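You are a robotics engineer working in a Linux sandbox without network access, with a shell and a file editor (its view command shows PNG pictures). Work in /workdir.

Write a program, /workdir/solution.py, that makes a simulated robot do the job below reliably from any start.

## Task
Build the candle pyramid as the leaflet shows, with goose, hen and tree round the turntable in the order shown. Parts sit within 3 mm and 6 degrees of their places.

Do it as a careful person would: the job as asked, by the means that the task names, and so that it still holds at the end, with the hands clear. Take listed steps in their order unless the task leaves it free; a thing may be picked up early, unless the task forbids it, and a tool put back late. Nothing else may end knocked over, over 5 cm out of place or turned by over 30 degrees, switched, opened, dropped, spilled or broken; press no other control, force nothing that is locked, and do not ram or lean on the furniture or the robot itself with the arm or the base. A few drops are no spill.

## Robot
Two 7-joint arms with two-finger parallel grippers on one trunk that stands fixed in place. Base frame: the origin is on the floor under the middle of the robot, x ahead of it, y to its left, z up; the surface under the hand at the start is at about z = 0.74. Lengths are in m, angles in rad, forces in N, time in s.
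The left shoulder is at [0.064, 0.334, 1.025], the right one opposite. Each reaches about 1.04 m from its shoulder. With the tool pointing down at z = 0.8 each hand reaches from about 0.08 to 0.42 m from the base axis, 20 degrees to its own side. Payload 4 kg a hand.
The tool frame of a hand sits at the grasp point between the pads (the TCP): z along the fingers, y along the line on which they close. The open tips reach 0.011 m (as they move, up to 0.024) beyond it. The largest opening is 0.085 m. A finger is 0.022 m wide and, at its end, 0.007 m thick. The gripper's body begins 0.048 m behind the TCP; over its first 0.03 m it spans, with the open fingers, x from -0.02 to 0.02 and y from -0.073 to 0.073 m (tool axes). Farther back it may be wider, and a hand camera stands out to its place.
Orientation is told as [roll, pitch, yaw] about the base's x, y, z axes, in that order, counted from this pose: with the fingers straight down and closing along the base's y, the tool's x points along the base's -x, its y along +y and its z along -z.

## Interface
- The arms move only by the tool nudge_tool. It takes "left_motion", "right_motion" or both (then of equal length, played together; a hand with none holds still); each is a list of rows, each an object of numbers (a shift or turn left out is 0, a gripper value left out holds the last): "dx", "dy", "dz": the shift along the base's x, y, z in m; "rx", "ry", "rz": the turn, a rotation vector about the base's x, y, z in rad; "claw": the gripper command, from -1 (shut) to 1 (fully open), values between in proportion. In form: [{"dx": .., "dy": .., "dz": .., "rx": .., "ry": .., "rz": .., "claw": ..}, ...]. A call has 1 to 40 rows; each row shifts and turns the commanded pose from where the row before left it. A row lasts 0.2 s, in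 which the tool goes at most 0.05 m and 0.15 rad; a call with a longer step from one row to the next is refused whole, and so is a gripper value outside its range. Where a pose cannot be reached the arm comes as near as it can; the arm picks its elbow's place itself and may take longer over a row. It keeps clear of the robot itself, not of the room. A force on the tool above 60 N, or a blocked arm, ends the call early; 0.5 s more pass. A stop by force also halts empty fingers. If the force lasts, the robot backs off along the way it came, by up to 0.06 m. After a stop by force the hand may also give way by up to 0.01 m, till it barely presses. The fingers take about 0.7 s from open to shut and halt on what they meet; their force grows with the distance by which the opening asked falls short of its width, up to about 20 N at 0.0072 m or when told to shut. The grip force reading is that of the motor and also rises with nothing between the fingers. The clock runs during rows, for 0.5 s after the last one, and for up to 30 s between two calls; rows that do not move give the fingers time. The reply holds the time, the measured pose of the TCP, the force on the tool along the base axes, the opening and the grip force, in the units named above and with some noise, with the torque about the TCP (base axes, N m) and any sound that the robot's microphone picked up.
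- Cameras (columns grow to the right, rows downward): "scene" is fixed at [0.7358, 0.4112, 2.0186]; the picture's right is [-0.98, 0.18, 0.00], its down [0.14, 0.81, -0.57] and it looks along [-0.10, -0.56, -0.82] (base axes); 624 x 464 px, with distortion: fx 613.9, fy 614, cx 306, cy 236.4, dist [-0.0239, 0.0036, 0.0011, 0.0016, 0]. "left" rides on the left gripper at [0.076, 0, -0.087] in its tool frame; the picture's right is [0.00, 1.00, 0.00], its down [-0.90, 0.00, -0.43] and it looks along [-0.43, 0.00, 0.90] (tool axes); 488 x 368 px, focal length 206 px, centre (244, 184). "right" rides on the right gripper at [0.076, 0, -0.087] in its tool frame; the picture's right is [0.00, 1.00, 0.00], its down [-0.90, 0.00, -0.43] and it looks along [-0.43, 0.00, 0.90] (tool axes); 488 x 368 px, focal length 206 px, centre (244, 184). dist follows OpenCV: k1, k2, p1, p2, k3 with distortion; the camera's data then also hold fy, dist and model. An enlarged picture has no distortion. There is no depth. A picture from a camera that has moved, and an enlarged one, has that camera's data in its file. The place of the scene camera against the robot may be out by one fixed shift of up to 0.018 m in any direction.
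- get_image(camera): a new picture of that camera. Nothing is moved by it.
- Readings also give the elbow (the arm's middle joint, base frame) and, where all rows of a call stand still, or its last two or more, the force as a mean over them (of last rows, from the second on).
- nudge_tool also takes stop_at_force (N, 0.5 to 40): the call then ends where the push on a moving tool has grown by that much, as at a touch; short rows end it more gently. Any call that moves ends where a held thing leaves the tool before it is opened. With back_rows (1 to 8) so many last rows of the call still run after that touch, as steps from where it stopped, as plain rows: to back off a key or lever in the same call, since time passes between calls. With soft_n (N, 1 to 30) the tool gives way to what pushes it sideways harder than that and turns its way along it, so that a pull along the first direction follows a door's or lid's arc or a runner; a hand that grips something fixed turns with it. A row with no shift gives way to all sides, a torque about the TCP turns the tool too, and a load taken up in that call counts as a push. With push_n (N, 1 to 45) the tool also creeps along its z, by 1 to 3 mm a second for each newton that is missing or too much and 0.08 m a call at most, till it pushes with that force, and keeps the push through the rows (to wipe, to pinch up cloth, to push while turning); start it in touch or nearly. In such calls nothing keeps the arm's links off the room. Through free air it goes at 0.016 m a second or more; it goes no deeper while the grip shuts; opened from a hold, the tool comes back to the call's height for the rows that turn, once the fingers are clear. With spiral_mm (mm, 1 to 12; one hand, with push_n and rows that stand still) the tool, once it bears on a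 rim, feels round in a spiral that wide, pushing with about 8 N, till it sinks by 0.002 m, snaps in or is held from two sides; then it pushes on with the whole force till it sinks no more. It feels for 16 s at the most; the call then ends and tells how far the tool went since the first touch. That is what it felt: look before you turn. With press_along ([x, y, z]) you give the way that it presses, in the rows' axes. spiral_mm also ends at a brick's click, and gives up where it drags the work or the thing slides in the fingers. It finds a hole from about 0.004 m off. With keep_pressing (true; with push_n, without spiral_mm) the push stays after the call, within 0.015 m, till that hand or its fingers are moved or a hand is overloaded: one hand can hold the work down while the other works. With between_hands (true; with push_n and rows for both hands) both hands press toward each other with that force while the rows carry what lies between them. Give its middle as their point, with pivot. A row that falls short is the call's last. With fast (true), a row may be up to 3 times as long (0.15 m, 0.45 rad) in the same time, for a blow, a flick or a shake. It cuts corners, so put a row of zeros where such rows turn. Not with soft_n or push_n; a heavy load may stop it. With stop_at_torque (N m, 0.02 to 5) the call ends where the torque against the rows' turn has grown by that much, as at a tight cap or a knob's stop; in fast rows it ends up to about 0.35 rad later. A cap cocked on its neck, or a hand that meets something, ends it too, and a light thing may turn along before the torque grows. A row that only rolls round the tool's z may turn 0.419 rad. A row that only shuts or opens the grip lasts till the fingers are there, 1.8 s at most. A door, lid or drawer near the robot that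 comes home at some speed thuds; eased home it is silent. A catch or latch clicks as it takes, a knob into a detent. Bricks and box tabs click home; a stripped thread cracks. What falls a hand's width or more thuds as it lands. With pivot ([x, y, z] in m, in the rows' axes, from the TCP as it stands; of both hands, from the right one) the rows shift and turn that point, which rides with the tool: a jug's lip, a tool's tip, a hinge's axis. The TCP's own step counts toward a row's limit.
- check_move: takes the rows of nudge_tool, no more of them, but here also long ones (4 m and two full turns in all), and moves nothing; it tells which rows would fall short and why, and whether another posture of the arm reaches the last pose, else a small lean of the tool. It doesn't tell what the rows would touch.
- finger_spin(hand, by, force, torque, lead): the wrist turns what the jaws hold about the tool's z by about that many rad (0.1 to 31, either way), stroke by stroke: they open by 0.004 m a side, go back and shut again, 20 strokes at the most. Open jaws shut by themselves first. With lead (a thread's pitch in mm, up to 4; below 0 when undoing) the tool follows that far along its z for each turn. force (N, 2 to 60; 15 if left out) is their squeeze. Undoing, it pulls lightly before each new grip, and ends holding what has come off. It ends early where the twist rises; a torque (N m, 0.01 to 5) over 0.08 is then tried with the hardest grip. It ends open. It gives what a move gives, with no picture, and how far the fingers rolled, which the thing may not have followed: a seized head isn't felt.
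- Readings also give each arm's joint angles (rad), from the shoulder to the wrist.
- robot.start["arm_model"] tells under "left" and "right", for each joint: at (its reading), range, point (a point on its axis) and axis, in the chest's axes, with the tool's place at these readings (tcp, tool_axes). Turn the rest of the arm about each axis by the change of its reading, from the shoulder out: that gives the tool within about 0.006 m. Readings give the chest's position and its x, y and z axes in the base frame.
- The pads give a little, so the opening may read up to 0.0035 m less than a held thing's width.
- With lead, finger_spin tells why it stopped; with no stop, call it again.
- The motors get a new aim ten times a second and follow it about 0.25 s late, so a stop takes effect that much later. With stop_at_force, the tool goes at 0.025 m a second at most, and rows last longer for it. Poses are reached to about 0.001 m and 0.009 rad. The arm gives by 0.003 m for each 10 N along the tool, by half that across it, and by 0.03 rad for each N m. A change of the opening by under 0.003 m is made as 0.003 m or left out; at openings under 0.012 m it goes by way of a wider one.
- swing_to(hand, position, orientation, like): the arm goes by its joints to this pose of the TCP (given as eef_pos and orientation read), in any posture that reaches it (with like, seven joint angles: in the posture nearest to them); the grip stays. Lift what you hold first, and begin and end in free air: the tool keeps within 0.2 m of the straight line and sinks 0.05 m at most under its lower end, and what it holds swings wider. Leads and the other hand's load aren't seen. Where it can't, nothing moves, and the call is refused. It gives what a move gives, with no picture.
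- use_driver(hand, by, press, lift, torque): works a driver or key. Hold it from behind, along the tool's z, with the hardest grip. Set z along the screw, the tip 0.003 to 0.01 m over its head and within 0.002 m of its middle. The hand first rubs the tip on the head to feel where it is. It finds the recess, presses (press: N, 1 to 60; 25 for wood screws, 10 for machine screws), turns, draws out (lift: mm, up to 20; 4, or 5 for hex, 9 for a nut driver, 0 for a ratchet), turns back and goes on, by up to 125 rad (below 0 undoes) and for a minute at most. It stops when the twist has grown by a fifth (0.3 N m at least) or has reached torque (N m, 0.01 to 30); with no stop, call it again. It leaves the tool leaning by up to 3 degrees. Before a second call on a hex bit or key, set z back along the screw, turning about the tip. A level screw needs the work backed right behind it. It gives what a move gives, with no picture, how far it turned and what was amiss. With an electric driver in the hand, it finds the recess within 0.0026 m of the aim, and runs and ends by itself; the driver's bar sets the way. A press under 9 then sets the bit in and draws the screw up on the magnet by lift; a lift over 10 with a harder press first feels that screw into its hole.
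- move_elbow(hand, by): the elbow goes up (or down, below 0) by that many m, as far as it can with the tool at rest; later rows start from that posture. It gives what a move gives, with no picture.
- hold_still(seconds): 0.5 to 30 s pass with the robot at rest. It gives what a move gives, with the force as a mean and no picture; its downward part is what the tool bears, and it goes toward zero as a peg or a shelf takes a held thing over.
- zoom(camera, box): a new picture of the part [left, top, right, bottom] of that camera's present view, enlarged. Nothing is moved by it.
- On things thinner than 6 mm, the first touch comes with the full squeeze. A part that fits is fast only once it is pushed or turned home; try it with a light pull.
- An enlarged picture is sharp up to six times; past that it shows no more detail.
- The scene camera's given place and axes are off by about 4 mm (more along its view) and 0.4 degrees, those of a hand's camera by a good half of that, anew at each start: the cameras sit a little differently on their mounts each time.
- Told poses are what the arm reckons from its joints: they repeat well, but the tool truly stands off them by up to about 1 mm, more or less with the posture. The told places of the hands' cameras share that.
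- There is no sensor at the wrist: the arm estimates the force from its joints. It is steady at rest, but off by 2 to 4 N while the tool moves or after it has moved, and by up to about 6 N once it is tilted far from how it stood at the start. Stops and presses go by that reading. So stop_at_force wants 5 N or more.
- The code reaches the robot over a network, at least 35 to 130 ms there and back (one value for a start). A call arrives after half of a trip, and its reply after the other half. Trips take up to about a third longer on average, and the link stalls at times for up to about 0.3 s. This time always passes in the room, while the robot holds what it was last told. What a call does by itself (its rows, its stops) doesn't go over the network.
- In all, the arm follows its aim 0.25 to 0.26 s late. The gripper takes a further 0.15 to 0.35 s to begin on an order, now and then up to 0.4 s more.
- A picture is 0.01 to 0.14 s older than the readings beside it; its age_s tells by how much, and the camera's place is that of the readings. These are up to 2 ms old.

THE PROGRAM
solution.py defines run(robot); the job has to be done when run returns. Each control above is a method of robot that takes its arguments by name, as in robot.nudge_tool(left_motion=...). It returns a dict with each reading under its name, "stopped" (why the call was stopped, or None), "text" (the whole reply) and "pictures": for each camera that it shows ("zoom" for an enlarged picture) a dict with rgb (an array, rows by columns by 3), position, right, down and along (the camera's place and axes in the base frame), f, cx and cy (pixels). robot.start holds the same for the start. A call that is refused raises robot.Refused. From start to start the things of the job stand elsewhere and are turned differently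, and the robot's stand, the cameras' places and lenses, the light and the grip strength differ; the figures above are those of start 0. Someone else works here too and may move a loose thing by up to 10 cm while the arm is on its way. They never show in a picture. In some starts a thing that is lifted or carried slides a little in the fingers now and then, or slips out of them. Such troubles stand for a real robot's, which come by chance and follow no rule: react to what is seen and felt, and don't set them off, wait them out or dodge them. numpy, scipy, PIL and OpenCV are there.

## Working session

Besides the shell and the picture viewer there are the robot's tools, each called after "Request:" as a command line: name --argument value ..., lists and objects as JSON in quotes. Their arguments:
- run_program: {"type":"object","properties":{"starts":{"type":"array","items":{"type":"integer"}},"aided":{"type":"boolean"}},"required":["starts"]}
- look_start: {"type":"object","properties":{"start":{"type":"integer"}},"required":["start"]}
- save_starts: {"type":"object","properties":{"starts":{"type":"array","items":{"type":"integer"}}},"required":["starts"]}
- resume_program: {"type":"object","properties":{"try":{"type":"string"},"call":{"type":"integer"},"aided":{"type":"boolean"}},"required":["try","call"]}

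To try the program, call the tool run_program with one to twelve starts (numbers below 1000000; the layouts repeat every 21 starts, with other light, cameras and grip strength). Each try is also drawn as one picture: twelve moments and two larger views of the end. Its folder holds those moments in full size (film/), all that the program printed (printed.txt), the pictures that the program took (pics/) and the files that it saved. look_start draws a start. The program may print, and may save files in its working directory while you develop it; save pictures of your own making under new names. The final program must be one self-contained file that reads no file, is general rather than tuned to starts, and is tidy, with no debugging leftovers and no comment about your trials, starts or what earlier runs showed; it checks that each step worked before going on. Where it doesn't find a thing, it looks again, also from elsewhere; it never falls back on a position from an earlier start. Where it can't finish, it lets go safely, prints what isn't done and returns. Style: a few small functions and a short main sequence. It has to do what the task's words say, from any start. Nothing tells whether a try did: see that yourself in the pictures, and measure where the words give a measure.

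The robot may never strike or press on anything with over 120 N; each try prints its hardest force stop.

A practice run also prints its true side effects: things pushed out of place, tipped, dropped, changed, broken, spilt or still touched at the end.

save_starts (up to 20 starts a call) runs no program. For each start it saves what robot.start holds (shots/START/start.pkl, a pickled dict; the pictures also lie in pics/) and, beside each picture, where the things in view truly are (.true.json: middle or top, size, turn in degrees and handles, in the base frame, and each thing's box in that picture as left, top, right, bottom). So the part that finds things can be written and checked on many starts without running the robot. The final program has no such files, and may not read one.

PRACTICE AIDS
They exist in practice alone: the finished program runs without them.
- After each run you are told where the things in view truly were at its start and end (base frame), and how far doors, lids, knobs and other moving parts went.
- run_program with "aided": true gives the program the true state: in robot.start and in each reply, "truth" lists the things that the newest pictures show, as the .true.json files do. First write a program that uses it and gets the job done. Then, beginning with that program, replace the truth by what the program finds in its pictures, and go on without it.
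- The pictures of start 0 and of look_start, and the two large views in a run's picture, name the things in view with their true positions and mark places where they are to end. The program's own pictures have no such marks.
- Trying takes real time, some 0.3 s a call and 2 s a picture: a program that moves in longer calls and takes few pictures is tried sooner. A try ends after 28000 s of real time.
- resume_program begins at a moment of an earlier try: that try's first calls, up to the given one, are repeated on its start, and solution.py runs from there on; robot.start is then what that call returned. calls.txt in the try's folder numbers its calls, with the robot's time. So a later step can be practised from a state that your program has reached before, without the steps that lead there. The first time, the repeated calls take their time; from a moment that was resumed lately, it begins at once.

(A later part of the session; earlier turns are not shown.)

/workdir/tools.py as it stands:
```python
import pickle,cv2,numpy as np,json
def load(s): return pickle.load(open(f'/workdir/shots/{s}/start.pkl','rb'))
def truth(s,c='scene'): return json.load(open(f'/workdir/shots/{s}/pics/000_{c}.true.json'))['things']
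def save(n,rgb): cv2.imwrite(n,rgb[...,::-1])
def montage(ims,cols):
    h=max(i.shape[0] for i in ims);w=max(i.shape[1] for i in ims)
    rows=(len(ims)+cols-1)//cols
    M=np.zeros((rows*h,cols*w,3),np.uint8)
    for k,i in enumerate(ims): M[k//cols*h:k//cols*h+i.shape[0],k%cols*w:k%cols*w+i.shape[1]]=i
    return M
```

```bash
cd /workdir; cat src/j_rig.py src/m_main.py; cat dev/lib2.py; cat tmp/t1.py; cat dev/top.py
```

```text
# ---------------------------------------------------------------- moving and looking

class Trouble(Exception):
    """A step did not go as planned."""


class Refusal(Trouble):
    """A move was not begun."""


class Rig:
    """The robot, and the things known to be round it."""

    def __init__(self, robot):
        self.robot, self.table, self.things = robot, Table(), []
        self.headroom, self.leads, self.part, self.setbacks = 0.0, [], None, 0
        self.arms = [Arm(robot.start, side) for side in ("left", "right")]
        self.scene = Camera("scene", 12 * MM, 0.5 * DEG)
        self.lenses = {name: dict(picture) for name, picture in robot.start["pictures"].items()}

    def call(self, control, **arguments):
        try:
            reply = getattr(self.robot, control)(**arguments)
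        except self.robot.Refused as refusal:
            raise Refusal(f"{control} was refused: {refusal}") from None
        for arm in self.arms:
            if f"{arm.side}_eef_pos" in reply:
                arm.read(reply)
        for arm in self.arms:
            if (thing := arm.held) and (arm.opening < SHUT or "left the tool" in (reply.get("stopped") or "")):
                arm.aim = arm.T
                arm.read(self.robot.nudge_tool(**{f"{arm.side}_motion": [{"claw": -1}]}))
                if arm.opening < SHUT:
                    arm.held = None
                    if not self.other(arm).held:
                        self.forget(thing)
                        raise Trouble(f"the {thing.kind} slipped out of the {arm.side} hand")
        return reply

    def forget(self, thing):
        """Give up the belief in a thing's pose, and in what stood on it; its place is where to look first."""
        for rider in self.riders(thing):
            self.forget(rider)
        self.things.remove(thing)
        self.leads.append(np.r_[thing.T[:2, 3], self.table.height + 0.02])

    def riders(self, anchor):
        return [thing for thing in self.things if thing.seat and thing.seat.anchor is anchor]

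    def place(self, thing, T):
        """Believe a thing to be at T, with all that stands on it."""
        for rider in self.riders(thing):
            self.place(rider, T @ inv(thing.T) @ rider.T)
        thing.T = T
        for arm in self.arms:
            if arm.held is thing:
                arm.grip = inv(arm.T) @ T

    def holder(self):
        return next((arm for arm in self.arms if arm.held), None)

    def other(self, arm):
        return self.arms[arm is self.arms[0]]

    def clouds(self, without=()):
        return [apply(t.T, t.shape.skin[:, :3]) for t in self.things if t not in without]

    def body(self, arm):
        """The arm as it is now, among everything else as it is now."""
        space = Space(self.table.height + self.headroom, self.clouds([arm.held]) + [self.other(arm).cloud()])
        if arm.held:
            return Body(arm, space, load=apply(arm.grip, arm.held.shape.skin[:, :3]), table=self.table)
        return Body(arm, space)

    def swing(self, arm, path):
        for start, goal in zip([arm.q] + path, path):
            self.stride(arm, start, goal)

    def stride(self, arm, start, goal):
        """Go from one posture to another, in swings that the robot accepts and that keep the tool near a straight line."""
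        tools = arm.forward(np.linspace(start, goal, 21))[0]
        way, T = tools[:, :3, 3], tools[-1]
        angles = Rotation.from_matrix(T[:3, :3] @ TOOL_DOWN).as_euler("xyz")
        try:
            if norm(way - np.linspace(way[0], way[-1], 21)).max() > 0.15 or way[:, 2].min() < way[[0, -1], 2].min() - 0.03:
                raise Refusal("the way bends too much")
            stopped = self.call("swing_to", hand=arm.side, position=T[:3, 3].tolist(), orientation=angles.tolist(),
                                like=goal.tolist())["stopped"]
            arm.aim = arm.T if stopped else T
        except Refusal:
            self.note("refused")
            if abs(goal - start).max() > 0.25:
                self.stride(arm, start, (start + goal) / 2)
                return self.stride(arm, (start + goal) / 2, goal)
            stopped = self.slide(arm, T, pace=0.02)
        if stopped:
            raise Trouble(f"the {arm.side} arm was stopped on its way: {stopped}")

    def slide(self, arm, *goals, opening=None, pace=0.03, **options):
        """Move the tool through these poses in straight lines; returns why it was stopped, if it was."""
        rows, poses = [], (arm.aim,) + goals
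        for start, goal in zip(poses, goals):
            step = gap(start, goal)
            count = int(max(norm(step[:3]) / pace, norm(step[3:]) / (4 * pace))) + 1
            rows += [dict(zip(("dx", "dy", "dz", "rx", "ry", "rz"), (step / count).tolist())) for _ in range(count)]
        if opening is not None:
            rows = rows or [{}]
            rows[0]["claw"] = float(np.clip(2 * opening / FULL_OPENING - 1, -1, 1))
        for first in range(0, len(rows), 40):
            stopped = self.call("nudge_tool", **{f"{arm.side}_motion": rows[first:first + 40]}, **options)["stopped"]
            if stopped:
                break
        if not stopped and norm(gap(arm.T, poses[-1])[:3]) > 5 * MM:
            stopped = "it fell short"
        arm.aim = arm.T if stopped else poses[-1]
        return stopped

    def frame(self, arm):
        """The whole view that a hand's camera (or, with no arm, the scene's) has now, without its picture."""
        camera = arm.camera if arm else self.scene
        view = View(self.lenses[camera.name], camera)
        view.told = arm.T @ HAND_CAMERA if arm else view.told
        return view

    def snap(self, arm, points=None):
        """A picture from a hand's camera or the scene's, enlarged to frame these points."""
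        whole = self.frame(arm)
        low, high = np.zeros(2), whole.size.astype(float)
        if points is not None:
            pixels = np.clip(whole.project(points)[0], 0, whole.size)
            half = whole.size / 2 * np.clip((np.ptp(pixels, axis=0) / whole.size).max(), 1 / 6, 1)
            middle = np.clip((pixels.min(0) + pixels.max(0)) / 2, half, whole.size - half)
            low, high = middle - half, middle + half
        reply = self.call("zoom", camera=whole.camera.name, box=np.r_[low, high].round(1).tolist())
        return View(reply["pictures"]["zoom"], whole.camera, body_of(self.arms), points is not None)

    def pictures(self, thing, points, arms):
        """Pictures of these points by the scene's camera and those arms' that have some of a thing in sight."""
        marks, views = apply(thing.T, probes_of(thing.kind)[0][0][:40]), []
        for arm in (*arms, None):
            whole, others = self.frame(arm), [t for t in self.things if t is not thing]
            seen = whole.shows(whole.project(marks)[0]) & in_sight(whole.T[:3, 3], marks, others, body_of(self.arms))
            views += [self.snap(arm, points)] if seen.mean() > 0.15 else []
        return views

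    def evidence(self, views):
        return Evidence(views, self.things, self.table)

    def note(self, *_):
        pass

    def in_the_way(self, arm, cloud):
        return Body(arm, Space(-1, [cloud])).gap(arm.q[None], ARMS_ROOM + MM)[0] < ARMS_ROOM

    def go(self, arm, goal, onward=(), meeting=False):
        """Swing an arm to a posture; unless they are meeting, the other arm makes way for that and the onward ones."""
        other, taken = self.other(arm), np.vstack([arm.cloud(q) for q in (goal, *onward)])
        path = None if not meeting and self.in_the_way(other, taken) else self.body(arm).path(arm.q, goal)
        if not path and not meeting:
            self.park(other, taken)
            path = self.body(arm).path(arm.q, goal)
        if not path:
            raise Trouble(f"no way was found for the {arm.side} arm")
        self.swing(arm, path)

    def travel(self, arm, tools, costs=0.0, taken=None):
        """Take the tool to the best of these poses that is clear of the taken space; False if it can get to none."""
        body = self.body(arm)
        q, cost = arm.postures(tools)
        cost = cost + np.reshape(costs, (-1, 1)) + 0.4 * abs(q - arm.q).max(-1)
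        order = np.argsort(cost, axis=None)[:min(2400, np.isfinite(cost).sum())]
        kept = Body(arm, Space(-1, [self.other(arm).cloud() if taken is None else taken]))
        tries = 0
        for batch in np.array_split(order, len(order) // 24 + 1) if len(order) else ():
            goals, ok = arm.follow(q.reshape(-1, 7)[batch], tools[batch // q.shape[1]])
            ok &= (body.room(goals) > TRAVEL_ROOM) & (kept.gap(goals, ARMS_ROOM + MM) > ARMS_ROOM)
            if ok.any():
                if path := body.path(arm.q, goals[ok][0]):
                    self.swing(arm, path)
                    return True
                if (tries := tries + 1) > 3:
                    break
        return False

    def park(self, arm, taken=None):
        """Take an arm to where it hides little from the scene's camera: back and up, or with a load over the table."""
        places = arm.shoulder + polar(0.36, np.sign(arm.shoulder[1]) * np.arange(-20, 81, 20), 0.03)
        if arm.held:
            places = self.table.cells(arm.shoulder, 0.9, 0.1, [0.2])
            places = places[self.table.margin(places) > 0.1]
        turns = pose(turn=np.outer((0, -0.6), Y))[:, None] @ yawed(np.arange(0, 360, 30) * DEG)
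        tools = pose(places[:, None, None], axes=turns[..., :3, :3] @ TOOL_DOWN).reshape(-1, 4, 4)
        eye, along = (np.array(self.lenses["scene"][key]) for key in ("position", "along"))
        ways = unit((self.things[0].T[:3, 3] - eye) if self.things else along)
        aside = np.arccos(unit(tools[:, :3, 3] - 0.15 * tools[:, :3, 2] - eye) @ ways)
        self.travel(arm, tools, 8 * np.maximum(0.55 - aside, 0), taken)

    def meeting(self, giver, tool, width):
        """Postures in which the giver holds its part out and the other hand stands off a grasp of it."""
        taker, rng = self.other(giver), CHANCE
        ground = np.array([t.T[:3, 3] for t in self.things if t is not giver.held and t.kind != "leaflet"])
        places = (rng.dirichlet([1, 1, 1], 4000)[..., None] * rng.choice(ground, (4000, 3))).sum(1)
        places[:, 2] = self.table.height + rng.uniform(0.1, 0.36, len(places))
        parts = pose(places, axes=Rotation.random(len(places), rng).as_matrix())
        tools = [parts @ inv(giver.grip), parts @ tool]
        options = [arm.postures(T) for arm, T in zip((giver, taker), tools)]
        costs = [cost + 0.2 * abs(q - arm.q).max(-1) for arm, (q, cost) in zip((giver, taker), options)]
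        total = costs[0].min(1) + costs[1].min(1) + 4 * (places[:, 2] - self.table.height)
        total += 20 * np.maximum(0.14 - self.table.margin(places), 0)
        space = Space(self.table.height, self.clouds([giver.held]))
        load = apply(giver.grip, giver.held.shape.skin[:, :3])
        bodies = Body(giver, space, load=load), Body(taker, space, width + GRIP_PLAY)
        for i in np.argsort(total)[:min(300, np.isfinite(total).sum())]:
            found = [arm.follow(q[i, cost[i].argmin()], backed(T[i], (0, 1)))
                     for arm, (q, _), cost, T in zip((giver, taker), options, costs, tools)]
            if all(ok.all() and body.room(q).min() > TRAVEL_ROOM for body, (q, ok) in zip(bodies, found)):
                (a, radii), (b, _) = (arm.balls(q[:1])[:2] for arm, (q, _) in zip((giver, taker), found))
                if (norm(a[0, :18, None] - b[0]) - radii[:18, None] - radii).min() > 0.03:
                    return found[0][0][0], found[1][0]
        raise Trouble(f"no place was found to pass the {giver.held.kind} from hand to hand")


def viewpoints(target, distance, ways, raised=15):
    """Tool poses whose camera sees the target from these directions, a little above the picture's middle."""
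    ways = unit(np.atleast_2d(ways))
    across = unit(np.cross(Z, ways) + 1e-6 * Y)
    eyes = pose(target + distance * ways, axes=np.stack([across, np.cross(across, ways), -ways], -1))
    rolls = yawed(np.arange(0, 360, 30) * DEG) @ pose(turn=-raised * DEG * X) @ inv(HAND_CAMERA)
    return (eyes[:, None] @ rolls).reshape(-1, 4, 4)


def bearing(azimuth, elevation):
    return polar(np.cos(np.multiply(elevation, DEG)), azimuth, np.sin(np.multiply(elevation, DEG)))


# ---------------------------------------------------------------- the job

def undone(rig):
    """The leaflet's steps that are not done, in their order."""
    return [kind for kind in STEPS if sum(bool(thing.seat) for thing in all_of(rig, kind)) < KIT[kind]]


def advance(rig):
    """Do the next action towards the first step that is not done; parts that it would hem in are moved away first."""
    kind, holder = undone(rig)[0], rig.holder()
    if holder and (holder.held.kind != kind or holder.held.failures > 2 and CHANCE.random() < 0.5):
        return set_down(rig, holder)
    later = [t for t in rig.things if t.kind in undone(rig)[1:] and not t.seat and t.failures < 3]
    rescues = (fetch(rig, [part]) for part in later if not holder and rig.setbacks < 4 and hemmed_in(rig, part))
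    if not (action := next(filter(None, rescues), None) or plan(rig, kind)):
        raise Trouble(f"no way was found to bring a {kind} to its place")
    action()


def build(rig):
    """Work through the steps, looking everything over after each setback and at the end."""
    unsure, most, actions = False, 0, 0
    while actions + 3 * rig.setbacks < PATIENCE:
        try:
            if unsure or not undone(rig):
                review(rig)
                if not undone(rig):
                    return
            unsure, actions = False, actions + 1
            advance(rig)
        except Trouble as trouble:
            print(f"Setback: {trouble}.")
            rig.note("trouble", trouble)
            unsure, rig.headroom, rig.setbacks = True, 0, rig.setbacks + 1
            if rig.part:
                rig.part.failures += 1
        if (seated := sum(bool(thing.seat) for thing in rig.things)) > most:
            most, actions, rig.setbacks = seated, 0, 0


def withdraw(rig):
    """Lay down whatever is still held and draw both hands back."""
    for arm in rig.arms:
        for _ in range(3):
            try:
                if arm.held:
                    set_down(rig, arm)
                rig.park(arm)
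                break
            except Trouble as trouble:
                print(f"Setback: {trouble}.")


def run(robot):
    rig = Rig(robot)
    try:
        survey(rig)
        build(rig)
    except Trouble as trouble:
        print(f"Stopped: {trouble}.")
    if undone(rig):
        withdraw(rig)
    print("Not done: " + ", ".join(undone(rig)) if undone(rig) else "The pyramid is built.")
exec(open('/workdir/dev/lib.py').read())
def world(s):
    if s==2: return world2()
    return [Thing(*t) for t in pickle.load(open(f'/workdir/tmp/world{s}.pkl','rb'))]
def fake_rig(s):
    rig=DevRig(Fake(load(s)));rig.things=world(s);rig.headroom=0
    try: rig.table.sides=pickle.load(open(f'/workdir/tmp/sides{s}.pkl','rb'))
    except FileNotFoundError: pass
    return rig
src=open('/workdir/dev/f1.py').read().split('for s in eval')[0];exec(src);exec(open('/workdir/dev/top.py').read())
rig=fake_rig(11);t=all_of(rig,'yoke')[0];a=fetch(rig,[t]);a();arm=rig.holder();G=[]
def go(arm,goal,*a,**k): G.append(goal);raise Trouble('x')
rig.go=go
try: set_down(rig,arm)
except Trouble as e: pass
q=G[0];T=arm.forward(q[None])[0][0];print(T,(T@arm.grip));b=rig.body(arm)
print(b.space.clearance(*arm.balls(q[None])[:2]),b.space.clearance(apply(T,b.points)[None]),arm.mount_room(*arm.balls(q[None])[:2]),apply(T,b.points)[:,2].min())
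ims=[top(rig,extra=[arm.cloud(q)],ret=True),top(fake_rig(14),ret=True),top(fake_rig(16),ret=True)]
cv2.imwrite('/workdir/tmp/v.png',np.hstack([im[60:760,c:c+w] for im,c,w in zip(ims,(300,0,0),(650,450,450))]))
def top(rig,name='/workdir/tmp/v.png',extra=(),ret=False):
    im=np.full((700,1000,3),255,np.uint8);P=lambda p:np.c_[500-p[:,1]*650,760-p[:,0]*650].astype(int)
    for x in np.arange(0.1,1.2,.1): cv2.line(im,tuple(P(np.array([[x,-.8]]))[0].tolist()),tuple(P(np.array([[x,.8]]))[0].tolist()),(235,235,235))
    for y in np.arange(-.7,.8,.1): cv2.line(im,tuple(P(np.array([[0,y]]))[0].tolist()),tuple(P(np.array([[1.2,y]]))[0].tolist()),(235,235,235) if abs(y)>.01 else (180,180,180))
    col={'leaflet':(200,200,200),'vane':(0,120,255),'yoke':(0,0,255),'goose':(0,160,0),'hen':(0,0,160),'tree':(0,160,0),'candle':(0,200,200)}
    for t in rig.things:
        for x,y in P(apply(t.T,t.shape.skin[:,:3])): cv2.circle(im,(int(x),int(y)),1,col.get(t.kind,(90,140,170) if t.kind not in FITS else (40,70,110)),-1)
    for c in extra:
        for x,y in P(c[::7]): cv2.circle(im,(int(x),int(y)),0,(255,0,0),-1)
    for a in rig.arms: cv2.circle(im,tuple(P(a.shoulder[None])[0].tolist()),8,(0,0,0),2)
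    if ret: return im
    cv2.imwrite(name,im)
```

```bash
cd /workdir; cat src/l_survey.py; cat dev/lib.py
```

```text
# ---------------------------------------------------------------- the survey

KIT = {"stand": 1, "rack": 1, "yoke": 1, "turntable": 1, "hub": 1, "tree": 1, "hen": 1, "goose": 1, "block": 1,
       "tripod": 1, "column": 3, "candle": 3, "vane": 6}



def missing(rig):
    return [kind for kind, count in KIT.items() if len(all_of(rig, kind)) < count]


def look_from(rig, arm, target, side, elevation=58, distance=0.46):
    """Point a hand's camera at a place, from so many degrees to one side of its shoulder; False if it cannot."""
    azimuth = np.arctan2(*(arm.shoulder - target)[1::-1]) / DEG + side
    options = grid((0, -20, 20, -40, 40), (0, -12, 12, -24), (0, 0.08, 0.18))
    tools = [viewpoints(target, distance + c, bearing(azimuth + a, min(elevation + b, 85))) for a, b, c in options]
    return rig.travel(arm, np.vstack(tools), np.repeat(abs(options) @ [0.02, 0.03, 5], len(tools[0])))


def inspect(rig, places, sides=(40, -40)):
    """Enlarged pictures of these places: by the nearer free hand from either side, then by the scene's camera."""
    views, free, rig.headroom = [], [arm for arm in rig.arms if not arm.held], HEADROOM
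    for arm in free:
        mine = [place for place in places if min(free, key=lambda a: norm(a.shoulder - place)) is arm]
        mine = sorted(mine, key=lambda place: abs(place[1])) or [min(places, key=lambda p: norm(arm.shoulder - p))]
        for place, side in zip(mine + mine[-1:], itertools.cycle(sides)):
            if look_from(rig, arm, place, side):
                views += [rig.snap(arm, p + 0.17 * BALL * [1, 1, 0.5]) for p in places if norm(p - place) < 0.3]
        rig.park(arm)
    rig.headroom = 0
    return views + [rig.snap(None, place + 0.17 * BALL) for place in places]


def patches(points, radius, strays=0):
    """The middles of patches of this radius that cover the points but for so many strays, the fullest first."""
    found = []
    while len(points) > strays:
        patch = max(cKDTree(points).query_ball_point(points, radius), key=len)
        found.append((points[patch].min(0) + points[patch].max(0)) / 2)
        points = np.delete(points, patch, 0)
    return found


def spots(rig, views):
    """The middles of the patches of table in which something of the kit's colours is still unexplained."""
    cells, evidence = rig.table.cells(rig.things[0].T[:3, 3], 0.8, 0.006, [0.012]), rig.evidence(views)
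    votes = np.max([evidence.at(cells, colour) for colour in (WOOD, RED, GREEN)], 0)
    return patches(cells[votes > min(0.35, 0.7 * votes.max())], 0.15, 2)[:8]


def fill_slots(rig, holder, views):
    """Add the parts that are seen standing in a holder."""
    kinds, slots = SLOTS[holder.kind]
    evidence = rig.evidence(views)
    for T in holder.T @ slots:
        wanted = [kind for kind in kinds if kind in missing(rig)]
        if wanted and all(norm(gap(T, other.T)[:3]) > 8 * MM for other in rig.things):
            thing = max((judge(kind, [T], evidence) for kind in wanted), key=lambda t: t.score)
            rig.note("slot", thing, thing.score, gap(T, thing.T))
            if thing.match > SURE and norm(gap(T, thing.T)[:3]) < 4 * MM:
                rig.things.append(thing)


def likeness(rig, thing, views):
    """How far the pictures bear a thing out: by its edges and, as figures are much alike in those, by its colours."""
    colours = Evidence(views, [], rig.table).score(thing.kind, thing.T[None])[0] if thing.kind in FIGURES else 0
    return match(thing, views, rig.things, 0.7 * MM)[0] + min(colours, 0.1)


def fill_seats(rig, views):
    """Add the missing parts that are seen to sit in their seats."""
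    for kind in STEPS:
        while rig.part and kind in missing(rig) and (seats := free_seats(rig, kind)):
            seen = [(judge(kind, [seat.rest(seat.poses()[0])], rig.evidence(views)), seat) for seat in seats]
            worth = [likeness(rig, t, views_of(t, views)) * within(seat.error(t.T), 12, 20) for t, seat in seen]
            thing, seat = seen[np.argmax(worth)]
            rig.note("seat", thing, worth, seat.error(thing.T))
            if max(worth) < SURE + 0.05:
                break
            if likeness(rig, Thing(kind, seat.rest(thing.T)), views_of(thing, views)) > max(worth) - 0.1:
                thing.T = seat.rest(thing.T)
            thing.seat = seat if seat.takes(thing, 1.4) else None
            rig.things.append(thing)


def take_stock(rig, views, centre, radius):
    """Add the missing things that the pictures show beyond doubt; holders also serve to correct the cameras."""
    def add(kind, sure):
        thing = find(kind, rig.evidence(views), centre, radius)
        rig.note("found", thing, thing.score - thing.match)
        rig.things += [thing] * bool(thing.match > sure)
        return thing.match > sure

    for _ in range(2):
        if any([add(kind, SURE - 0.15) for kind in missing(rig) if kind in SLOTS]):
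            flat = rig.things[:1] + [thing for thing in rig.things if thing.kind in SLOTS]
            best = [view for thing in flat for view in views_of(thing, [v for v in views if v.enlarged], 12)]
            for reach in (7 * MM, 4 * MM):
                fit(flat, list(dict.fromkeys(best)), [FLAT] * len(flat), rig.things, reach, calibrate=True)
            rig.note("calib", *flat, *[gap(np.eye(4), c.fix) for c in dict.fromkeys(v.camera for v in views)])
        fill_seats(rig, views)
        for holder in [thing for thing in rig.things if thing.kind in SLOTS]:
            fill_slots(rig, holder, views)
        for kind in missing(rig):
            while kind not in SLOTS and kind in missing(rig) and add(kind, SURE + 0.12 * any(k in SLOTS for k in missing(rig))):
                pass


def search(rig, views, places, radius):
    """Look at these places, then wherever something is unexplained, till nothing of the kit is missing."""
    centre, rig.leads = np.mean(places, 0), []
    for sides in np.roll([(40, -40), (0, 75), (-75, 20), (55, -20)], -rig.setbacks, 0):
        views = views + inspect(rig, places, sides)
        take_stock(rig, views, centre, radius + norm(places - centre).max())
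        if not set(missing(rig)) - {"block", "tripod"}:
            return
        views += [rig.snap(None, apply(rig.things[0].T, 0.65 * BALL * [1, 1, 0]))]
        places, centre, radius = spots(rig, views)[:4] or places, rig.things[0].T[:3, 3], 0.5


def align_scene(base, view):
    """Shift the scene camera so that it sees the base where the hands' cameras do."""
    shifts = grid(*[np.arange(-42, 43, 1.5) * MM] * 2, [0])
    shift = shifts[edge_votes(view, pose(shifts) @ base.T, contour(base, view, count=150), 1.6).argmax()]
    view.camera.fix = inv(view.told) @ pose(-shift) @ view.T
    fit([base], [view], [np.full(6, 1e-5)], reach=3 * MM, calibrate=True)


def find_base(rig):
    """Find the pyramid's base and correct the cameras on it; returns the pictures that were taken."""
    wide = [rig.snap(arm) for arm in (None, *rig.arms)]
    for azimuth in (0, 45, -45, 80, -80):
        centre, close = find("base", rig.evidence(wide), 0.55 * X, 0.9).T[:3, 3] + 0.02 * Z, []
        scene = rig.snap(None, centre + 0.2 * BALL)
        for arm in rig.arms:
            for side in (-45, 45):
                if look_from(rig, arm, centre, side):
                    close.append(rig.snap(arm, centre + 0.17 * BALL))
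                    wide.append(rig.snap(arm))
            rig.park(arm)
        base = find("base", rig.evidence(close or wide), centre, 0.16)
        base.T[2, 3] = TABLE
        fit([base], close, [FLAT], reach=6 * MM, calibrate=True)
        rig.note("base", base, close, base.T[:3, 3])
        if base.match > SURE:
            align_scene(base, scene)
            rig.things.append(base)
            return close + [scene] + wide
        for arm in rig.arms:
            arm.camera.fix = np.eye(4)
            if look_from(rig, arm, polar(0.75, azimuth, TABLE), 0):
                wide.append(rig.snap(arm))
            rig.park(arm)
    raise Trouble("the pyramid's base was not found")


def survey(rig):
    """Find the table, the leaflet and all of the kit, keeping high above them meanwhile."""
    rig.headroom = HEADROOM
    for arm in rig.arms:
        rig.park(arm)
    views = find_base(rig)
    wide, centre = [view for view in views if not view.enlarged], rig.things[0].T[:3, 3]
    rig.table.height = centre[2]
    rig.things.append(find_leaflet(rig.evidence(wide), centre))
    rig.table.trace(rig.evidence(wide), centre)
    search(rig, views, spots(rig, wide) or [centre], 0.3)


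def belied(rig, thing, views):
    """Whether pictures from afar cast doubt on a thing's place."""
    views = views_of(thing, views)
    if match(thing, views, rig.things, 1.5 * MM)[1] < 0.35:
        return False
    trial = Thing(thing.kind, thing.T)
    fit([trial], views, [LOOSE], [t for t in rig.things if t is not thing], 5 * MM)
    rig.note("doubted", thing, match(thing, views, rig.things, 1.5 * MM), trial, gap(thing.T, trial.T))
    return trial.match < SURE or not within(gap(thing.T, trial.T), 4, 8)


def follow_base(rig, views):
    """Find the base again after it was shifted, and all that stands on it with it."""
    base, others = rig.things[0], [t for t in rig.things[1:] if not t.seat]
    found = find("base", Evidence(views, others, rig.table), base.T[:3, 3], 0.25)
    rig.note("base", found, views, gap(base.T, found.T))
    if found.match > SURE:
        rig.place(base, min(found.T @ yawed(np.arange(3) * 120 * DEG), key=lambda T: norm(gap(base.T, T)[3:])))


def follow_rotor(rig, rotor, views):
    """Find the turntable or the hub again after it may have spun by any angle."""
    before, count = rotor.T, ROTORS[rotor.kind]
    riders, worth = [rider for rider in rig.riders(rotor) if rider.kind not in ROTORS], []
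    follow_spin(rig, rotor, views, anyhow=bool(riders))
    poses = np.vstack([[before], rotor.T @ yawed(np.arange(count) * 2 * np.pi / count)])
    for T in poses:
        rig.place(rotor, T)
        worth.append(sum(likeness(rig, thing, views) for thing in [rotor] + riders))
    rig.note("riders", rotor, worth)
    rig.place(rotor, poses[np.argmax(worth - np.minimum(0.6 * abs(gap(before, poses)[:, 5]), 0.15))])


def recheck(rig, thing, views):
    """Fit a doubted thing to close pictures. If it is in plain sight and they do not show it, it is forgotten."""
    views = views_of(thing, views)
    hidden = sum(match(thing, views, rig.things)) < 0.6
    if not hidden and locate(rig, thing, views, LOOSE if thing.kind in FITS else FLAT) and thing.match > SURE - 0.04:
        if thing.seat and not thing.seat.takes(thing, 1.2):
            for rider in rig.riders(thing):
                rig.forget(rider)
            thing.seat = None
    elif thing.kind == "base":
        follow_base(rig, views)
    elif not hidden:
        rig.forget(thing)


def puzzling(rig, thing):
    """Whether a loose part had better be found afresh: it has failed again and again, or may be in its seat after all."""
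    loose = thing.kind in FITS and not thing.seat
    return loose and (thing.failures > 1 or rig.setbacks > 1 and any(s.grips(thing) for s in free_seats(rig, thing.kind)))


def review(rig):
    """Check that every thing is where it is believed to be: from afar, then closely; look for those that are not."""
    for arm in rig.arms:
        rig.park(arm)
    standing = [t for t in rig.things if t.kind != "leaflet" and all(t is not arm.held for arm in rig.arms)]
    standing.sort(key=lambda t: STEPS.index(t.kind) if t.kind in STEPS else -1)
    middles = {t: apply(t.T, t.shape.middle[None])[0] for t in standing}
    views = [rig.snap(None, place + 0.2 * BALL) for place in patches(np.array(list(middles.values())), 0.13)]
    rotors = [t for t in standing if t.kind in ROTORS and t.seat]
    for rotor in rotors:
        follow_rotor(rig, rotor, views_of(rotor, views))
    if doubted := [t for t in standing if belied(rig, t, views)]:
        views = inspect(rig, patches(np.array([middles[t] for t in doubted]), 0.14))
    for thing in standing:
        if thing in rig.things and thing in rotors and set([thing] + rig.riders(thing)) & set(doubted):
            follow_rotor(rig, thing, views_of(thing, views))
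        if thing in rig.things and thing in doubted:
            recheck(rig, thing, views)
        elif thing in rig.things and puzzling(rig, thing):
            rig.forget(thing)
    rig.note("review", views, missing(rig))
    if rig.leads or set(missing(rig)) & set(STEPS):
        search(rig, views, patches(np.array(rig.leads or [rig.things[0].T[:3, 3]]), 0.12), 0.25)
"""dev loader: exec all src files into the caller's namespace"""
import glob,sys,pickle,time
sys.path.insert(0,'/workdir')
from tools import load,truth,save,montage
for _f in sorted(glob.glob('/workdir/src/*.py')): exec(compile(open(_f).read(),_f,'exec'))
np.set_printoptions(precision=4,suppress=True,linewidth=170)
KIND={'pyramid base':'base','turned column':'column','pyramid candle':'candle','pyramid turntable':'turntable','wooden goose':'goose','wooden hen':'hen','wooden apple tree':'tree','pyramid yoke':'yoke','vane hub':'hub','pyramid vane':'vane'}
def rough_things(tr):
    out=[]
    for t in tr:
        k=KIND[t['name']];sh=SHAPES[k];T=pose(t['centre'],Z*t['yaw']*DEG)
        mid=sh.middle*[0,0,1] if k in('goose','hen') else sh.middle
        out.append(Thing(k,T@pose(-mid)))
    return out
class Rec:
    """wraps the robot: records calls and zoom pictures"""
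    def __init__(s,robot): s.r=robot;s.start=robot.start;s.Refused=robot.Refused;s.log=[];s.tag='';s.last=robot.start
    def __getattr__(s,n):
        def f(**k):
            t0=time.time()
            try: r=getattr(s.r,n)(**k)
            except s.r.Refused as e: s.log.append((n,k,{'refused':str(e)},s.tag,0));raise
            s.log.append((n,k,r,s.tag,time.time()-t0))
            if 'clock' in r and 'left_eef_pos' in r: s.last=r
            return r
        return f
    def dump(s): pickle.dump((s.start,s.log),open('log.pkl','wb'))
def fmt(x):
    if isinstance(x,Thing): return f'{x.kind}({x.match:.2f})'
    if isinstance(x,np.ndarray) and x.shape==(6,): return '['+' '.join(f'{v:.1f}' for v in x[:3]*1000)+' | '+' '.join(f'{v:.1f}' for v in x[3:]/DEG)+']'
    if isinstance(x,(float,np.floating)): return f'{x:.4g}'
    if isinstance(x,list) and x and isinstance(x[0],View): return 'v'+','.join(str(getattr(v,'n','?')) for v in x)
    if isinstance(x,list): return '['+' '.join(map(fmt,x))+']'
    return str(x)
class DevRig(Rig):
    """prints notes, numbers the views and keeps the believed world at each note"""
    def __init__(s,robot): Rig.__init__(s,robot);s.nv=0;s.notes=[];s.out=open('notes.txt','w');s.t0=time.process_time()
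    def snap(s,*a,**k):
        v=Rig.snap(s,*a,**k);v.n=s.nv;s.nv+=1;return v
    def note(s,*a):
        r=s.robot;line=f"{len(getattr(r,'log',()))} t={getattr(r,'last',{}).get('clock',0):.0f} c={time.process_time()-s.t0:.0f} "+' '.join(map(fmt,a));s.out.write(line+'\n');s.out.flush()
        vs=next((x for x in a if isinstance(x,list) and x and isinstance(x[0],View)),[])
        s.notes.append(dict(line=line,clock=getattr(r,'last',{}).get('clock',0),seats=[t.seat and (s.things.index(t.seat.anchor),t.seat.local) for t in s.things],hands=[(a.held and s.things.index(a.held),a.grip,a.width,a.aim) for a in s.arms],views=[v.n for v in vs],things=[(t.kind,t.T.copy()) for t in s.things],focus=[s.things.index(x) for x in a if isinstance(x,Thing) and x in s.things],table=(s.table.height,s.table.sides),fix={c.name:c.fix for c in [x.camera for x in s.arms]+[s.scene]}))
    def dump(s): s.robot.dump();pickle.dump(s.notes,open('notes.pkl','wb'))
def E(x,y,z,*a): return pose((x,y,z),axes=Rotation.from_euler('xyz',a or (0,0,0),degrees=True).as_matrix())
def world2():
    W=[('base',E(.7006,.1316,.74,0,0,-90)),('turntable',E(.5522,.5329,.7406,-18.07,-9.02,46.9)@pose(3*MM*Z)),('yoke',E(.7999,.4666,.7473,-3.78,-6.54,-124.75)),
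     ('goose',E(.5462,.1027,.74,0,0,131.3)),('hen',E(.534,.045,.74,0,0,37.7)),('tree',E(.6065,-.3096,.74)),('hub',E(.6005,-.4068,.74,0,0,78.7)),
     ('stand',E(.6391,.3448,.74)),('rack',E(.7002,-.1952,.74)),('block',E(.5991,.5226,.74,0,0,3.7)),('tripod',E(.7837,.3712,.74,0,0,32.2)),('leaflet',E(.9415,.088,.74))]
    W+=[('column',E(.6697,y,.7546)) for y in(.2897,.3447,.4)]+[('candle',E(.6092,y,.7537)) for y in(.29,.345,.4)]
    W+=[('vane',E(.7005,y,.7736,-3.2,0,0)) for y in(-.0576,-.1126,-.2226)]+[('vane',E(.8982,-.0398,.7521,-64.6,0,-100.8)),('vane',E(.6104,-.1311,.752,-64,0,50.8)),('vane',E(.5281,-.1701,.752,-64,0,79.4))]
    return [Thing(k,T) for k,T in W]

class Fake:
    """kinematics only"""
    class Refused(Exception): pass
    def __init__(s,start): s.start=start;s.arms={k:Arm(start,k) for k in('left','right')};s.clock=0
    def reply(s):
        r={'stopped':None,'clock':s.clock}
        for k,a in s.arms.items():
            r.update({k+'_eef_pos':a.T[:3,3],k+'_orientation':Rotation.from_matrix(a.T[:3,:3]@TOOL_DOWN).as_euler('xyz'),k+'_joint angles':a.q,k+'_gripper_width':a.opening,k+'_force':np.zeros(3),k+'_finger_force':0})
        return r
    def swing_to(s,hand,position,orientation,like):
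        a=s.arms[hand];s.clock+=.7+abs(a.q-like).max()/.34;a.q=np.array(like);a.T=a.forward(a.q[None])[0][0];return s.reply()
    def nudge_tool(s,**k):
        for h,a in s.arms.items():
            for row in k.get(h+'_motion',()):
                a.T=moved(a.T,np.array([row.get(n,0) for n in('dx','dy','dz','rx','ry','rz')],float));q,ok=a.follow(a.q,a.T[None]);a.q=q[0];s.clock+=.2
                if not ok[0]: print('   !! unreachable row',h,a.q.round(2))
                if 'claw' in row: a.opening=(row['claw']+1)/2*.085;s.clock+=.8
        s.clock+=.6;return s.reply()
    def zoom(s,camera,box):
        p=dict(s.start['pictures'][camera]);p['rgb']=np.zeros((8,8,3),np.uint8);s.clock+=.15
        return {'pictures':{'zoom':p},'stopped':None}

def restore(rig,note):
    rig.things=[Thing(k,T) for k,T in note['things']]
    for t,s in zip(rig.things,note['seats']):
        if s: t.seat=Seat(t.kind,rig.things[s[0]],np.zeros(3));t.seat.local=s[1];rig.part=t
    for a,(h,grip,width,aim) in zip(rig.arms,note['hands']):
        a.held,a.grip,a.width,a.aim=(rig.things[h] if h else None),grip,width,aim
    for c in [a.camera for a in rig.arms]+[rig.scene]: c.fix=note['fix'][c.name]
    rig.table.height,rig.table.sides=note.get('table',(rig.things[0].T[2,3] if rig.things else TABLE,rig.table.sides))
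```

```bash
cd /workdir; cat src/f_find.py
```

```text
# ---------------------------------------------------------------- finding things

# Which way is up, in a part's own frame, when it lies at rest. Whatever is not listed stands flat.
BIRD_RESTS = (Z, Z, Y, -Y, (1, 0, 0.15), (-0.6, 0, -0.1))
RESTS = {"turntable": (Z, (0.31, 0, 0.95), (0.95, 0, -0.33)), "yoke": (Z,), "column": (X, Z), "candle": (X, Z),
         "hub": (Z, Z, X, (0.67, 0, -0.74)), "tree": (Z, X), "goose": BIRD_RESTS, "hen": BIRD_RESTS,
         "vane": ((0, -0.91, 0.42), (0.14, -0.99, 0.06), (-0.19, -0.6, 0.78), (-0.08, 0.53, -0.85), (0, 0.9, -0.3),
                  (0.25, -0.4, 0.88))}
TELLING = {"turntable": RED, "yoke": RED, "hub": RED, "hen": RED, "goose": GREEN, "tree": GREEN, "candle": YELLOW}
# A point (mm) and an axis about which half a turn leaves a thing looking much the same.
LOOKALIKES = {"rack": (20 * X, Z), "goose": (Z, Z), "hen": (Z, Z), "vane": (5 * Z, X), "column": (65 * Z, X),
              "candle": (37 * Z, X)}
WAYS = polar(np.sqrt(1 - np.linspace(-1, 1, 150) ** 2), 137.5 * np.arange(150), np.linspace(-1, 1, 150))
FLAT = np.array([5 * MM, 5 * MM, 0.3 * MM, 0.1 * DEG, 0.1 * DEG, 8 * DEG])
FREE = np.repeat([5 * MM, 8 * DEG], 3)


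def colour_maps(rgb):
    """How much each pixel looks like wood, red, green, yellow, white and the bare table (0 to 1)."""
    level = np.log(cv2.GaussianBlur(rgb.astype(np.float32), (0, 0), 0.9) + 8)
    u, v, light = level[..., 0] - level[..., 1], level[..., 1] - level[..., 2], level[..., 1]
    soft = lambda *margins: np.clip(0.5 + np.min(margins, 0) / 0.08, 0, 1)
    glaring = soft(2 * (light - 5.52), v + 0.05, 3 * (0.015 - u))
    return np.stack([np.maximum(soft(v - 1.3 * u - 0.025, v - 0.14, u + 0.1, light - 3.6), 0.8 * glaring),
                     soft((u - v - 0.24) / 2),
                     soft(-u - 0.16, v - 0.08),
                     soft(v - 0.55 - 0.4 * u, v - 1.3 * u - 0.2, u + 0.1, (light - 4.3) / 3),
                     soft(0.12 - abs(u), 0.27 - abs(v), v - 1.3 * u + 0.04, (light - 4.45) / 3),
                     soft(1.3 * u + 0.03 - v, v - 0.3 * u + 0.04, light - 3.3)], -1)


def shadows(view, shapes, balls=(), margin=1):
    """The pixels that these shapes (each with its pose) and balls cover, colour by colour."""
    masks = np.zeros((OTHER + 1,) + view.rgb.shape[:2], np.uint8)
    for shape, T in shapes:
        pixel, depth = view.project(apply(T, shape.middle[None])[0])
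        for solid in shape.solids if depth < 2 * shape.radius or view.shows(pixel, -2 * shape.radius * view.f / depth) else ():
            pixels, depth = view.project(apply(T, solid.corners))
            if depth.min() > 0.008:
                cv2.fillConvexPoly(masks[solid.colour], cv2.convexHull(np.round(pixels).astype(np.int32)), 1)
    for middle, radius in balls:
        pixel, depth = view.project(middle)
        if depth > radius + 0.02:
            cv2.circle(masks[OTHER], np.round(pixel).astype(int).tolist(), int(1.1 * radius * view.f / depth), 1, -1)
    return np.stack([cv2.dilate(mask, np.ones((2 * margin + 1,) * 2, np.uint8)) for mask in masks], -1) > 0


def votes_of(view, things, table):
    """Each pixel's vote on each colour: 100 for, -100 against, -1 if a known thing explains it, 0 if it cannot tell."""
    if view.votes is None:
        maps, (hands, *balls) = colour_maps(view.rgb), view.body
        doubt = 0.6 * maps[..., :BARE].max(-1, keepdims=True) * (1 - maps)
        view.votes = np.round(50 * (2 * maps - 1 + doubt)).astype(np.int8) * 2 | 1
        view.votes[shadows(view, hands, zip(*balls), 4).any(-1)] = 0
    votes, known = view.votes.copy(), shadows(view, [(t.shape, t.T) for t in things])
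    covered = known.any(-1, keepdims=True) & (votes != 0)
    alike = cv2.dilate(np.uint8(known[..., :OTHER] | known[..., OTHER:]), np.ones((5, 5), np.uint8)) > 0
    votes[covered & (votes < -25)] = -25
    votes[covered & (alike | (np.arange(OTHER) == BARE))] = -1
    votes[(votes > 0) & table.missed(view)[..., None]] = -1
    return np.pad(votes, ((1, 1), (1, 1), (0, 0)))


@functools.cache
def probes_of(kind, count=120):
    """Points on a kind's skin and in the air round it: places, colours and their weights as seen from each of WAYS."""
    shape = SHAPES[kind]
    skin = shape.skin[(shape.skin[:, 6] != OTHER) & (shape.skin[:, 5] > -0.9) | (kind == "vane")]
    chance = np.bincount(skin[:, 7].astype(int))[skin[:, 7].astype(int)] ** -0.3
    inner = skin[CHANCE.choice(len(skin), count, p=chance / chance.sum())]
    offset = 2.5 * MM + 0.04 * shape.radius
    air = CHANCE.choice(skin, 8000)[:, :3] + 2 * offset * unit(CHANCE.normal(size=(8000, 3)))
    far, nearest = cKDTree(shape.skin[:, :3]).query(air)
    outer, out = shape.skin[nearest], unit(air - shape.skin[nearest, :3])
    outer[:, :3] += offset * out
    outer = outer[(far > offset) & ~shape.contains(air) & (outer[:, 6] != OTHER) & (out[:, 2] > -0.9)][:count]
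    seen = [np.maximum(inner[:, 3:6] @ way, 0) * ~shape.hides(inner[:, :3] + 0.3 * MM * inner[:, 3:6], way) for way in WAYS]
    beside = [~shape.hides(outer[:, :3] + unit(outer[:, :3] - way), way) for way in WAYS]
    return [(p[:, :3], p[:, 6].astype(np.int32), np.float32(w)) for p, w in ((inner, seen), (outer, beside))]


class Table:
    """The table's top: its height and, once it has been seen, its outline."""

    def __init__(self):
        self.height, self.sides = TABLE, np.array([[0, 0, -9.0]])

    def margin(self, points):
        """How far points lie inside the outline."""
        return -(points[..., :2] @ self.sides[:, :2].T + self.sides[:, 2]).max(-1)

    def missed(self, view):
        """The pixels that look past the table's edge."""
        pixels = grid(*[np.linspace(0, size - 1, 60) for size in view.size[::-1]])[:, ::-1]
        rays = np.c_[(pixels - view.centre) / view.f, np.ones(len(pixels))] @ view.T[:3, :3].T
        ground = view.T[:3, 3] + rays * (view.T[2, 3] - self.height) / np.maximum(-rays[:, 2:], 1e-3)
        return cv2.resize(self.margin(ground).reshape(60, 60), view.size.tolist()) < 0

    def cells(self, centre, radius, step, heights):
        span = np.arange(-radius, radius, step)
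        cells = grid(span, span, heights) + [*centre[:2], self.height]
        return cells[(norm(cells[:, :2] - centre[:2]) < radius) & (self.margin(cells) > -0.01)]

    def trace(self, evidence, centre):
        """Take as the outline the rectangle round this place that holds most bare top and least else."""
        span, centre, best = np.arange(-90, 91), np.r_[centre[:2], self.height], -np.inf
        cells = grid(span, span, [0])
        bare = np.float32(evidence.at(centre + 0.01 * cells, BARE) - 0.22).reshape(181, 181)
        for turn in yawed(np.arange(0, 180, 2) * DEG):
            worth, ends = sample(bare, apply(turn, cells)[:, 1::-1] + 90).reshape(181, 181), [[60, 120]]
            for _ in range(4):
                worth = worth.T
                sums = np.cumsum(worth[:, slice(*ends[-1])].sum(1))
                ends.append([sums[:80].argmin(), 100 + sums[100:].argmax()])
            if (total := np.diff(sums[ends[-1]])[0]) > best:
                best, corners = total, apply(turn, grid(span[ends[-1]], span[ends[-2]], [0]))
        self.sides = ConvexHull((centre + 0.01 * corners)[:, :2]).equations


class Evidence:
    """What some pictures tell by their colours, apart from the things that are known already."""

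    def __init__(self, views, things, table):
        self.views, self.things, self.table = views, things, table
        self.votes = [votes_of(view, things, table) for view in views]
        self.ground = np.full((800, 800), table.height)
        for thing in things:
            if thing.kind in ("base", "stand", "rack") or thing.kind == "turntable" and thing.seat:
                points = apply(thing.T, thing.shape.skin[thing.shape.skin[:, 2] < 0.05, :3])
                np.maximum.at(self.ground, self.under(points), points[:, 2] - MM)

    @staticmethod
    def under(points):
        cells = (points[..., :2] / (4 * MM) + 400).astype(int).clip(0, 799)
        return cells[..., 0], cells[..., 1]

    def lift(self, kind, poses):
        """How far a kind in each of these poses hovers over the table and the flat things on it."""
        hull = SHAPES[kind].hull
        points = apply(poses, np.vstack([hull[::len(hull) // 40 + 1], probes_of(kind)[0][0][:30]]))
        return (points[..., 2] - self.ground[self.under(points)]).min(1)

    def read(self, k, poses, points, colours):
        """The votes of one view on points, with their colours, that ride with each of these poses."""
        view, votes = self.views[k], self.votes[k]
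        lens = np.array([[view.f, 0, view.centre[0] + 1.5], [0, view.f, view.centre[1] + 1.5], [0, 0, 1]])
        rows = (lens @ inv(view.T)[:3] @ poses).astype(np.float32).transpose(1, 0, 2)
        x, y, depth = rows @ np.c_[points, np.ones(len(points))].T.astype(np.float32)
        scale = 1 / np.maximum(depth, np.float32(MM))
        x, y = ((v * scale).clip(0, size + 1).astype(np.int32) for v, size in zip((x, y), view.size.tolist()))
        return votes.ravel().take((y * votes.shape[1] + x) * votes.shape[2] + colours) * np.float32(0.01)

    def at(self, points, colour, least=-1):
        """The pictures' mean vote on a colour at these points; weak where few of them can tell."""
        votes = np.vstack([self.read(k, np.eye(4)[None], points, colour) for k in range(len(self.views))])
        return np.maximum(votes, least).sum(0) / ((votes != 0).sum(0) + 0.3 * len(self.views) ** 0.5)

    def score(self, kind, poses, count=None):
        """How well each pose of a kind fills out a patch of its colours, with none to spare (1 at best)."""
        sums = np.zeros((2, 2, len(poses)))
        middles = poses[:, :3, :3] @ SHAPES[kind].middle + poses[:, :3, 3]
        for k, view in enumerate(self.views):
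            i = np.nonzero(view.shows(view.project(middles)[0], -20))[0]
            ways = (np.einsum("ij,ijk->ik", view.T[:3, 3] - middles[i], poses[i, :3, :3]) @ WAYS.T).argmax(1)
            for outer, (points, colours, weights) in enumerate(probes_of(kind) if len(i) else ()):
                votes = self.read(k, poses[i], points[:count], colours[:count])
                weights = weights[ways, :count] * (votes != 0)
                sums[outer][:, i] += (weights * (np.maximum(votes, 0) if outer else votes)).mean(1), weights.mean(1)
        inside, outside = sums[:, 0] / (sums[:, 1] + [[0.06 * len(self.views) ** 0.5], [0.01]])
        return inside - 0.7 * outside


def guesses(kind, evidence, centre, radius, count=20000):
    """Random poses at rest or leaning, each with a point of its most telling colour where that colour is seen."""
    skin, colour, loose = SHAPES[kind].skin, TELLING.get(kind, WOOD), kind in RESTS
    step = max(4 * MM, radius / 110)
    cells = evidence.table.cells(centre, radius, step, np.arange(0.005, 0.055, 0.012))
    cells[:, 2] += evidence.ground[evidence.under(cells)] - evidence.table.height
    chance = evidence.at(cells, colour, 0) ** 4 + 1e-12
    cells = cells[CHANCE.choice(len(cells), count, p=chance / chance.sum())]
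    ups = CHANCE.choice(unit(RESTS.get(kind, [Z])), count)
    ups = unit(ups + loose * CHANCE.normal(size=ups.shape) * CHANCE.choice([0.02, 0.1, 0.25], (count, 1)))
    poses = yawed(CHANCE.uniform(0, 2 * np.pi, count)) @ pose(turn=unit(np.cross(ups, Z)) * np.arccos(ups[:, 2:]))
    marks = CHANCE.choice(skin[skin[:, 6] == colour, :3], count)
    poses = pose(cells + CHANCE.uniform(-step, step, cells.shape) / 2) @ poses @ pose(-marks)
    lift = evidence.lift(kind, poses)
    poses[:, 2, 3] -= np.where(CHANCE.random(count) < 0.3, np.minimum(lift, 0), lift)
    poses[:, 2, 3] = poses[:, 2, 3] if loose else evidence.table.height
    return poses


def distinct(kind, poses, scores, count, apart):
    """The best poses that lie at least so far apart."""
    marks, kept = apply(poses, probes_of(kind)[0][0][:25]), []
    for i in np.argsort(-scores)[:40 * count]:
        if len(kept) < count and all(norm(marks[i][:, None] - marks[k]).min(1).mean() > apart for k in kept):
            kept.append(i)
    return poses[kept]


def climb(kind, evidence, poses):
    """Let each pose climb to the best score near it by random steps; returns poses and scores."""
    middle, every, loose = SHAPES[kind].skin[:, :3].mean(0), np.arange(len(poses)), kind in RESTS
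    freedom = np.repeat([1, 1 / SHAPES[kind].radius], 3) * (1 if loose else np.array([1, 1, 0, 0, 0, 1]))
    for size in np.geomspace(8 * MM, 1 * MM, 11):
        steps = CHANCE.normal(size=(len(poses), 30, 6)) * size * freedom * (CHANCE.random((len(poses), 30, 6)) < 0.6)
        steps[:, 0] = 0
        tries = moved((poses @ pose(middle))[:, None], steps) @ pose(-middle)
        tries[:, -6:] = poses[:, None] @ yawed(CHANCE.uniform(0, 2 * np.pi, (len(poses), 6)))
        tries = tries.reshape(-1, 4, 4)
        lift = evidence.lift(kind, tries) * loose
        tries[:, 2, 3] -= np.minimum(lift, 0)
        scores = (evidence.score(kind, tries) - 2 * np.clip(lift, 0, 0.03)).reshape(len(poses), -1)
        poses = tries.reshape(len(poses), -1, 4, 4)[every, scores.argmax(1)]
    return poses, scores.max(1)


def edge_votes(view, poses, edges, blur=1.1):
    """How much of a change of colour lies along these edges of a thing in each of its poses."""
    pixels, normals, _ = edge_normals(view, apply(poses, edges[:, :3]), edges[:, 3:6] @ poses[:, :3, :3].transpose(0, 2, 1))
    sides = [sample(view.smooth(blur), pixels + 1.3 * k * blur * normals) for k in (1, -1)]
    change = norm(sides[0] - sides[1])
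    return (change / (change + 0.1) * view.shows(pixels)).sum(1)


def shake(thing, views, others, spread):
    """Try random steps of about this spread, then smaller ones, for the pose whose edges lie best on the pictures'."""
    middle = pose(thing.shape.skin[:, :3].mean(0))
    for size in (1, 0.7, 0.5, 0.3):
        outlines = [(view, contour(thing, view, others, 35)) for view in views]
        for _ in range(4):
            steps = CHANCE.normal(size=(100, 6)) * size * spread * (CHANCE.random((100, 6)) < 0.6)
            poses = np.vstack([[thing.T], moved(thing.T @ middle, steps) @ inv(middle)])
            votes = sum(edge_votes(view, poses, edges, max(1, 2 * MM * size * view.f / view.project(thing.T[:3, 3])[1]))
                        for view, edges in outlines if len(edges))
            thing.T = poses[np.argmax(votes)]


def best_spin(thing, views):
    """Turn a round thing about its z till the rims of its holes lie on edges in the pictures."""
    poses = thing.T @ yawed(np.arange(-60, 60, 2) * DEG)
    above = [view for view in views if (view.T[:3, 3] - thing.T[:3, 3]) @ thing.T[:3, 2] > 0]
    if above:
        thing.T = poses[sum(edge_votes(view, poses, thing.shape.rims) for view in above).argmax()]


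def views_of(thing, views, count=5):
    """The views that show a thing best, no two of them from the same place."""
    points, chosen = apply(thing.T, probes_of(thing.kind)[0][0][:30]), {}
    for view in views:
        pixels, depth = view.project(points)
        shown = points[view.shows(pixels)]
        if len(shown) > 10:
            worth = in_sight(view.T[:3, 3], shown, [], view.body).sum() * min(view.f / depth.mean(), 1500) ** 0.5
            place = tuple(view.told[:3, 3].round(2))
            chosen[place] = max(chosen.get(place, (0, None)), (worth, view), key=lambda c: c[0])
    return [view for worth, view in sorted(chosen.values(), key=lambda c: -c[0])[:count] if worth]


def judge(kind, poses, evidence):
    """Fit a thing to the edges from each of these poses; returns the one that the pictures bear out best."""
    best, spread = None, FREE if kind in RESTS else FLAT
    for T in poses:
        thing = Thing(kind, T)
        views = views_of(thing, evidence.views)
        shake(thing, views, evidence.things, spread * np.repeat([0.8, min(1.5, 0.05 / thing.shape.radius)], 3))
        fit([thing], views, [spread], evidence.things, 3 * MM)
        if kind in ("base", "turntable", "hub"):
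            best_spin(thing, views)
            fit([thing], views, [spread], evidence.things, 3 * MM)
        thing.score = thing.match + 0.5 * evidence.score(kind, thing.T[None])[0]
        if not best or thing.score > best.score:
            best = thing
        if best.match > 0.85:
            break
    return best


def find(kind, evidence, centre, radius):
    """The likeliest thing of a kind within radius of a place, apart from the known things."""
    poses = guesses(kind, evidence, centre, radius)
    poses = poses[np.argsort(-evidence.score(kind, poses, 40))[:2000]]
    poses, scores = climb(kind, evidence, distinct(kind, poses, evidence.score(kind, poses), 24, 3 * MM))
    good = scores > scores.max() - 0.15
    thing = judge(kind, distinct(kind, poses[good], scores[good], 6, 2 * MM), evidence)
    if kind in LOOKALIKES:
        middle, axis = LOOKALIKES[kind]
        flipped = judge(kind, [thing.T @ pose(middle * MM, np.pi * axis) @ pose(-middle * MM)], evidence)
        thing = max(thing, flipped, key=lambda t: t.score)
    return thing


def find_leaflet(evidence, centre):
    """The leaflet, by its foot: a white strip that faces the robot with bare table before and beside it."""
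    span, step, centre = np.arange(-70, 71), 0.008, np.r_[centre[:2], evidence.table.height]
    ground = grid(span, span, [0]) * step
    white = evidence.at(ground + centre, WHITE) * (norm(ground) > 0.15) - evidence.at(ground + centre, BARE)
    white = white.reshape(len(span), -1)
    strip = grid((0.008, 0.03), np.linspace(-0.2, 0.2, 11), [0])
    bare = np.vstack([strip * [-1, 1, 1], grid((0.005, 0.02, 0.035), (-0.225, -0.245, 0.225, 0.245), [0])])
    places, best = grid(span[30:-30], span[30:-30], [0]), (-np.inf, None)
    for turn in yawed(np.arctan2(centre[1], centre[0]) + np.arange(-75, 76, 2) * DEG):
        cells = [np.round(places[:, None] + apply(turn, p) / step).astype(int).clip(-70, 70) + 70 for p in (strip, bare)]
        inside, outside = (white[c[..., 0], c[..., 1]].mean(1) for c in cells)
        k = (inside - outside).argmax()
        best = max(best, (inside[k] - outside[k], pose(places[k] * step + centre) @ turn), key=lambda b: b[0])
    leaflet = Thing("leaflet", best[1])
    fit([leaflet], evidence.views, [FLAT * [1, 1, 1, 1, 1, 0.2]], evidence.things, 10 * MM)
    return leaflet
```

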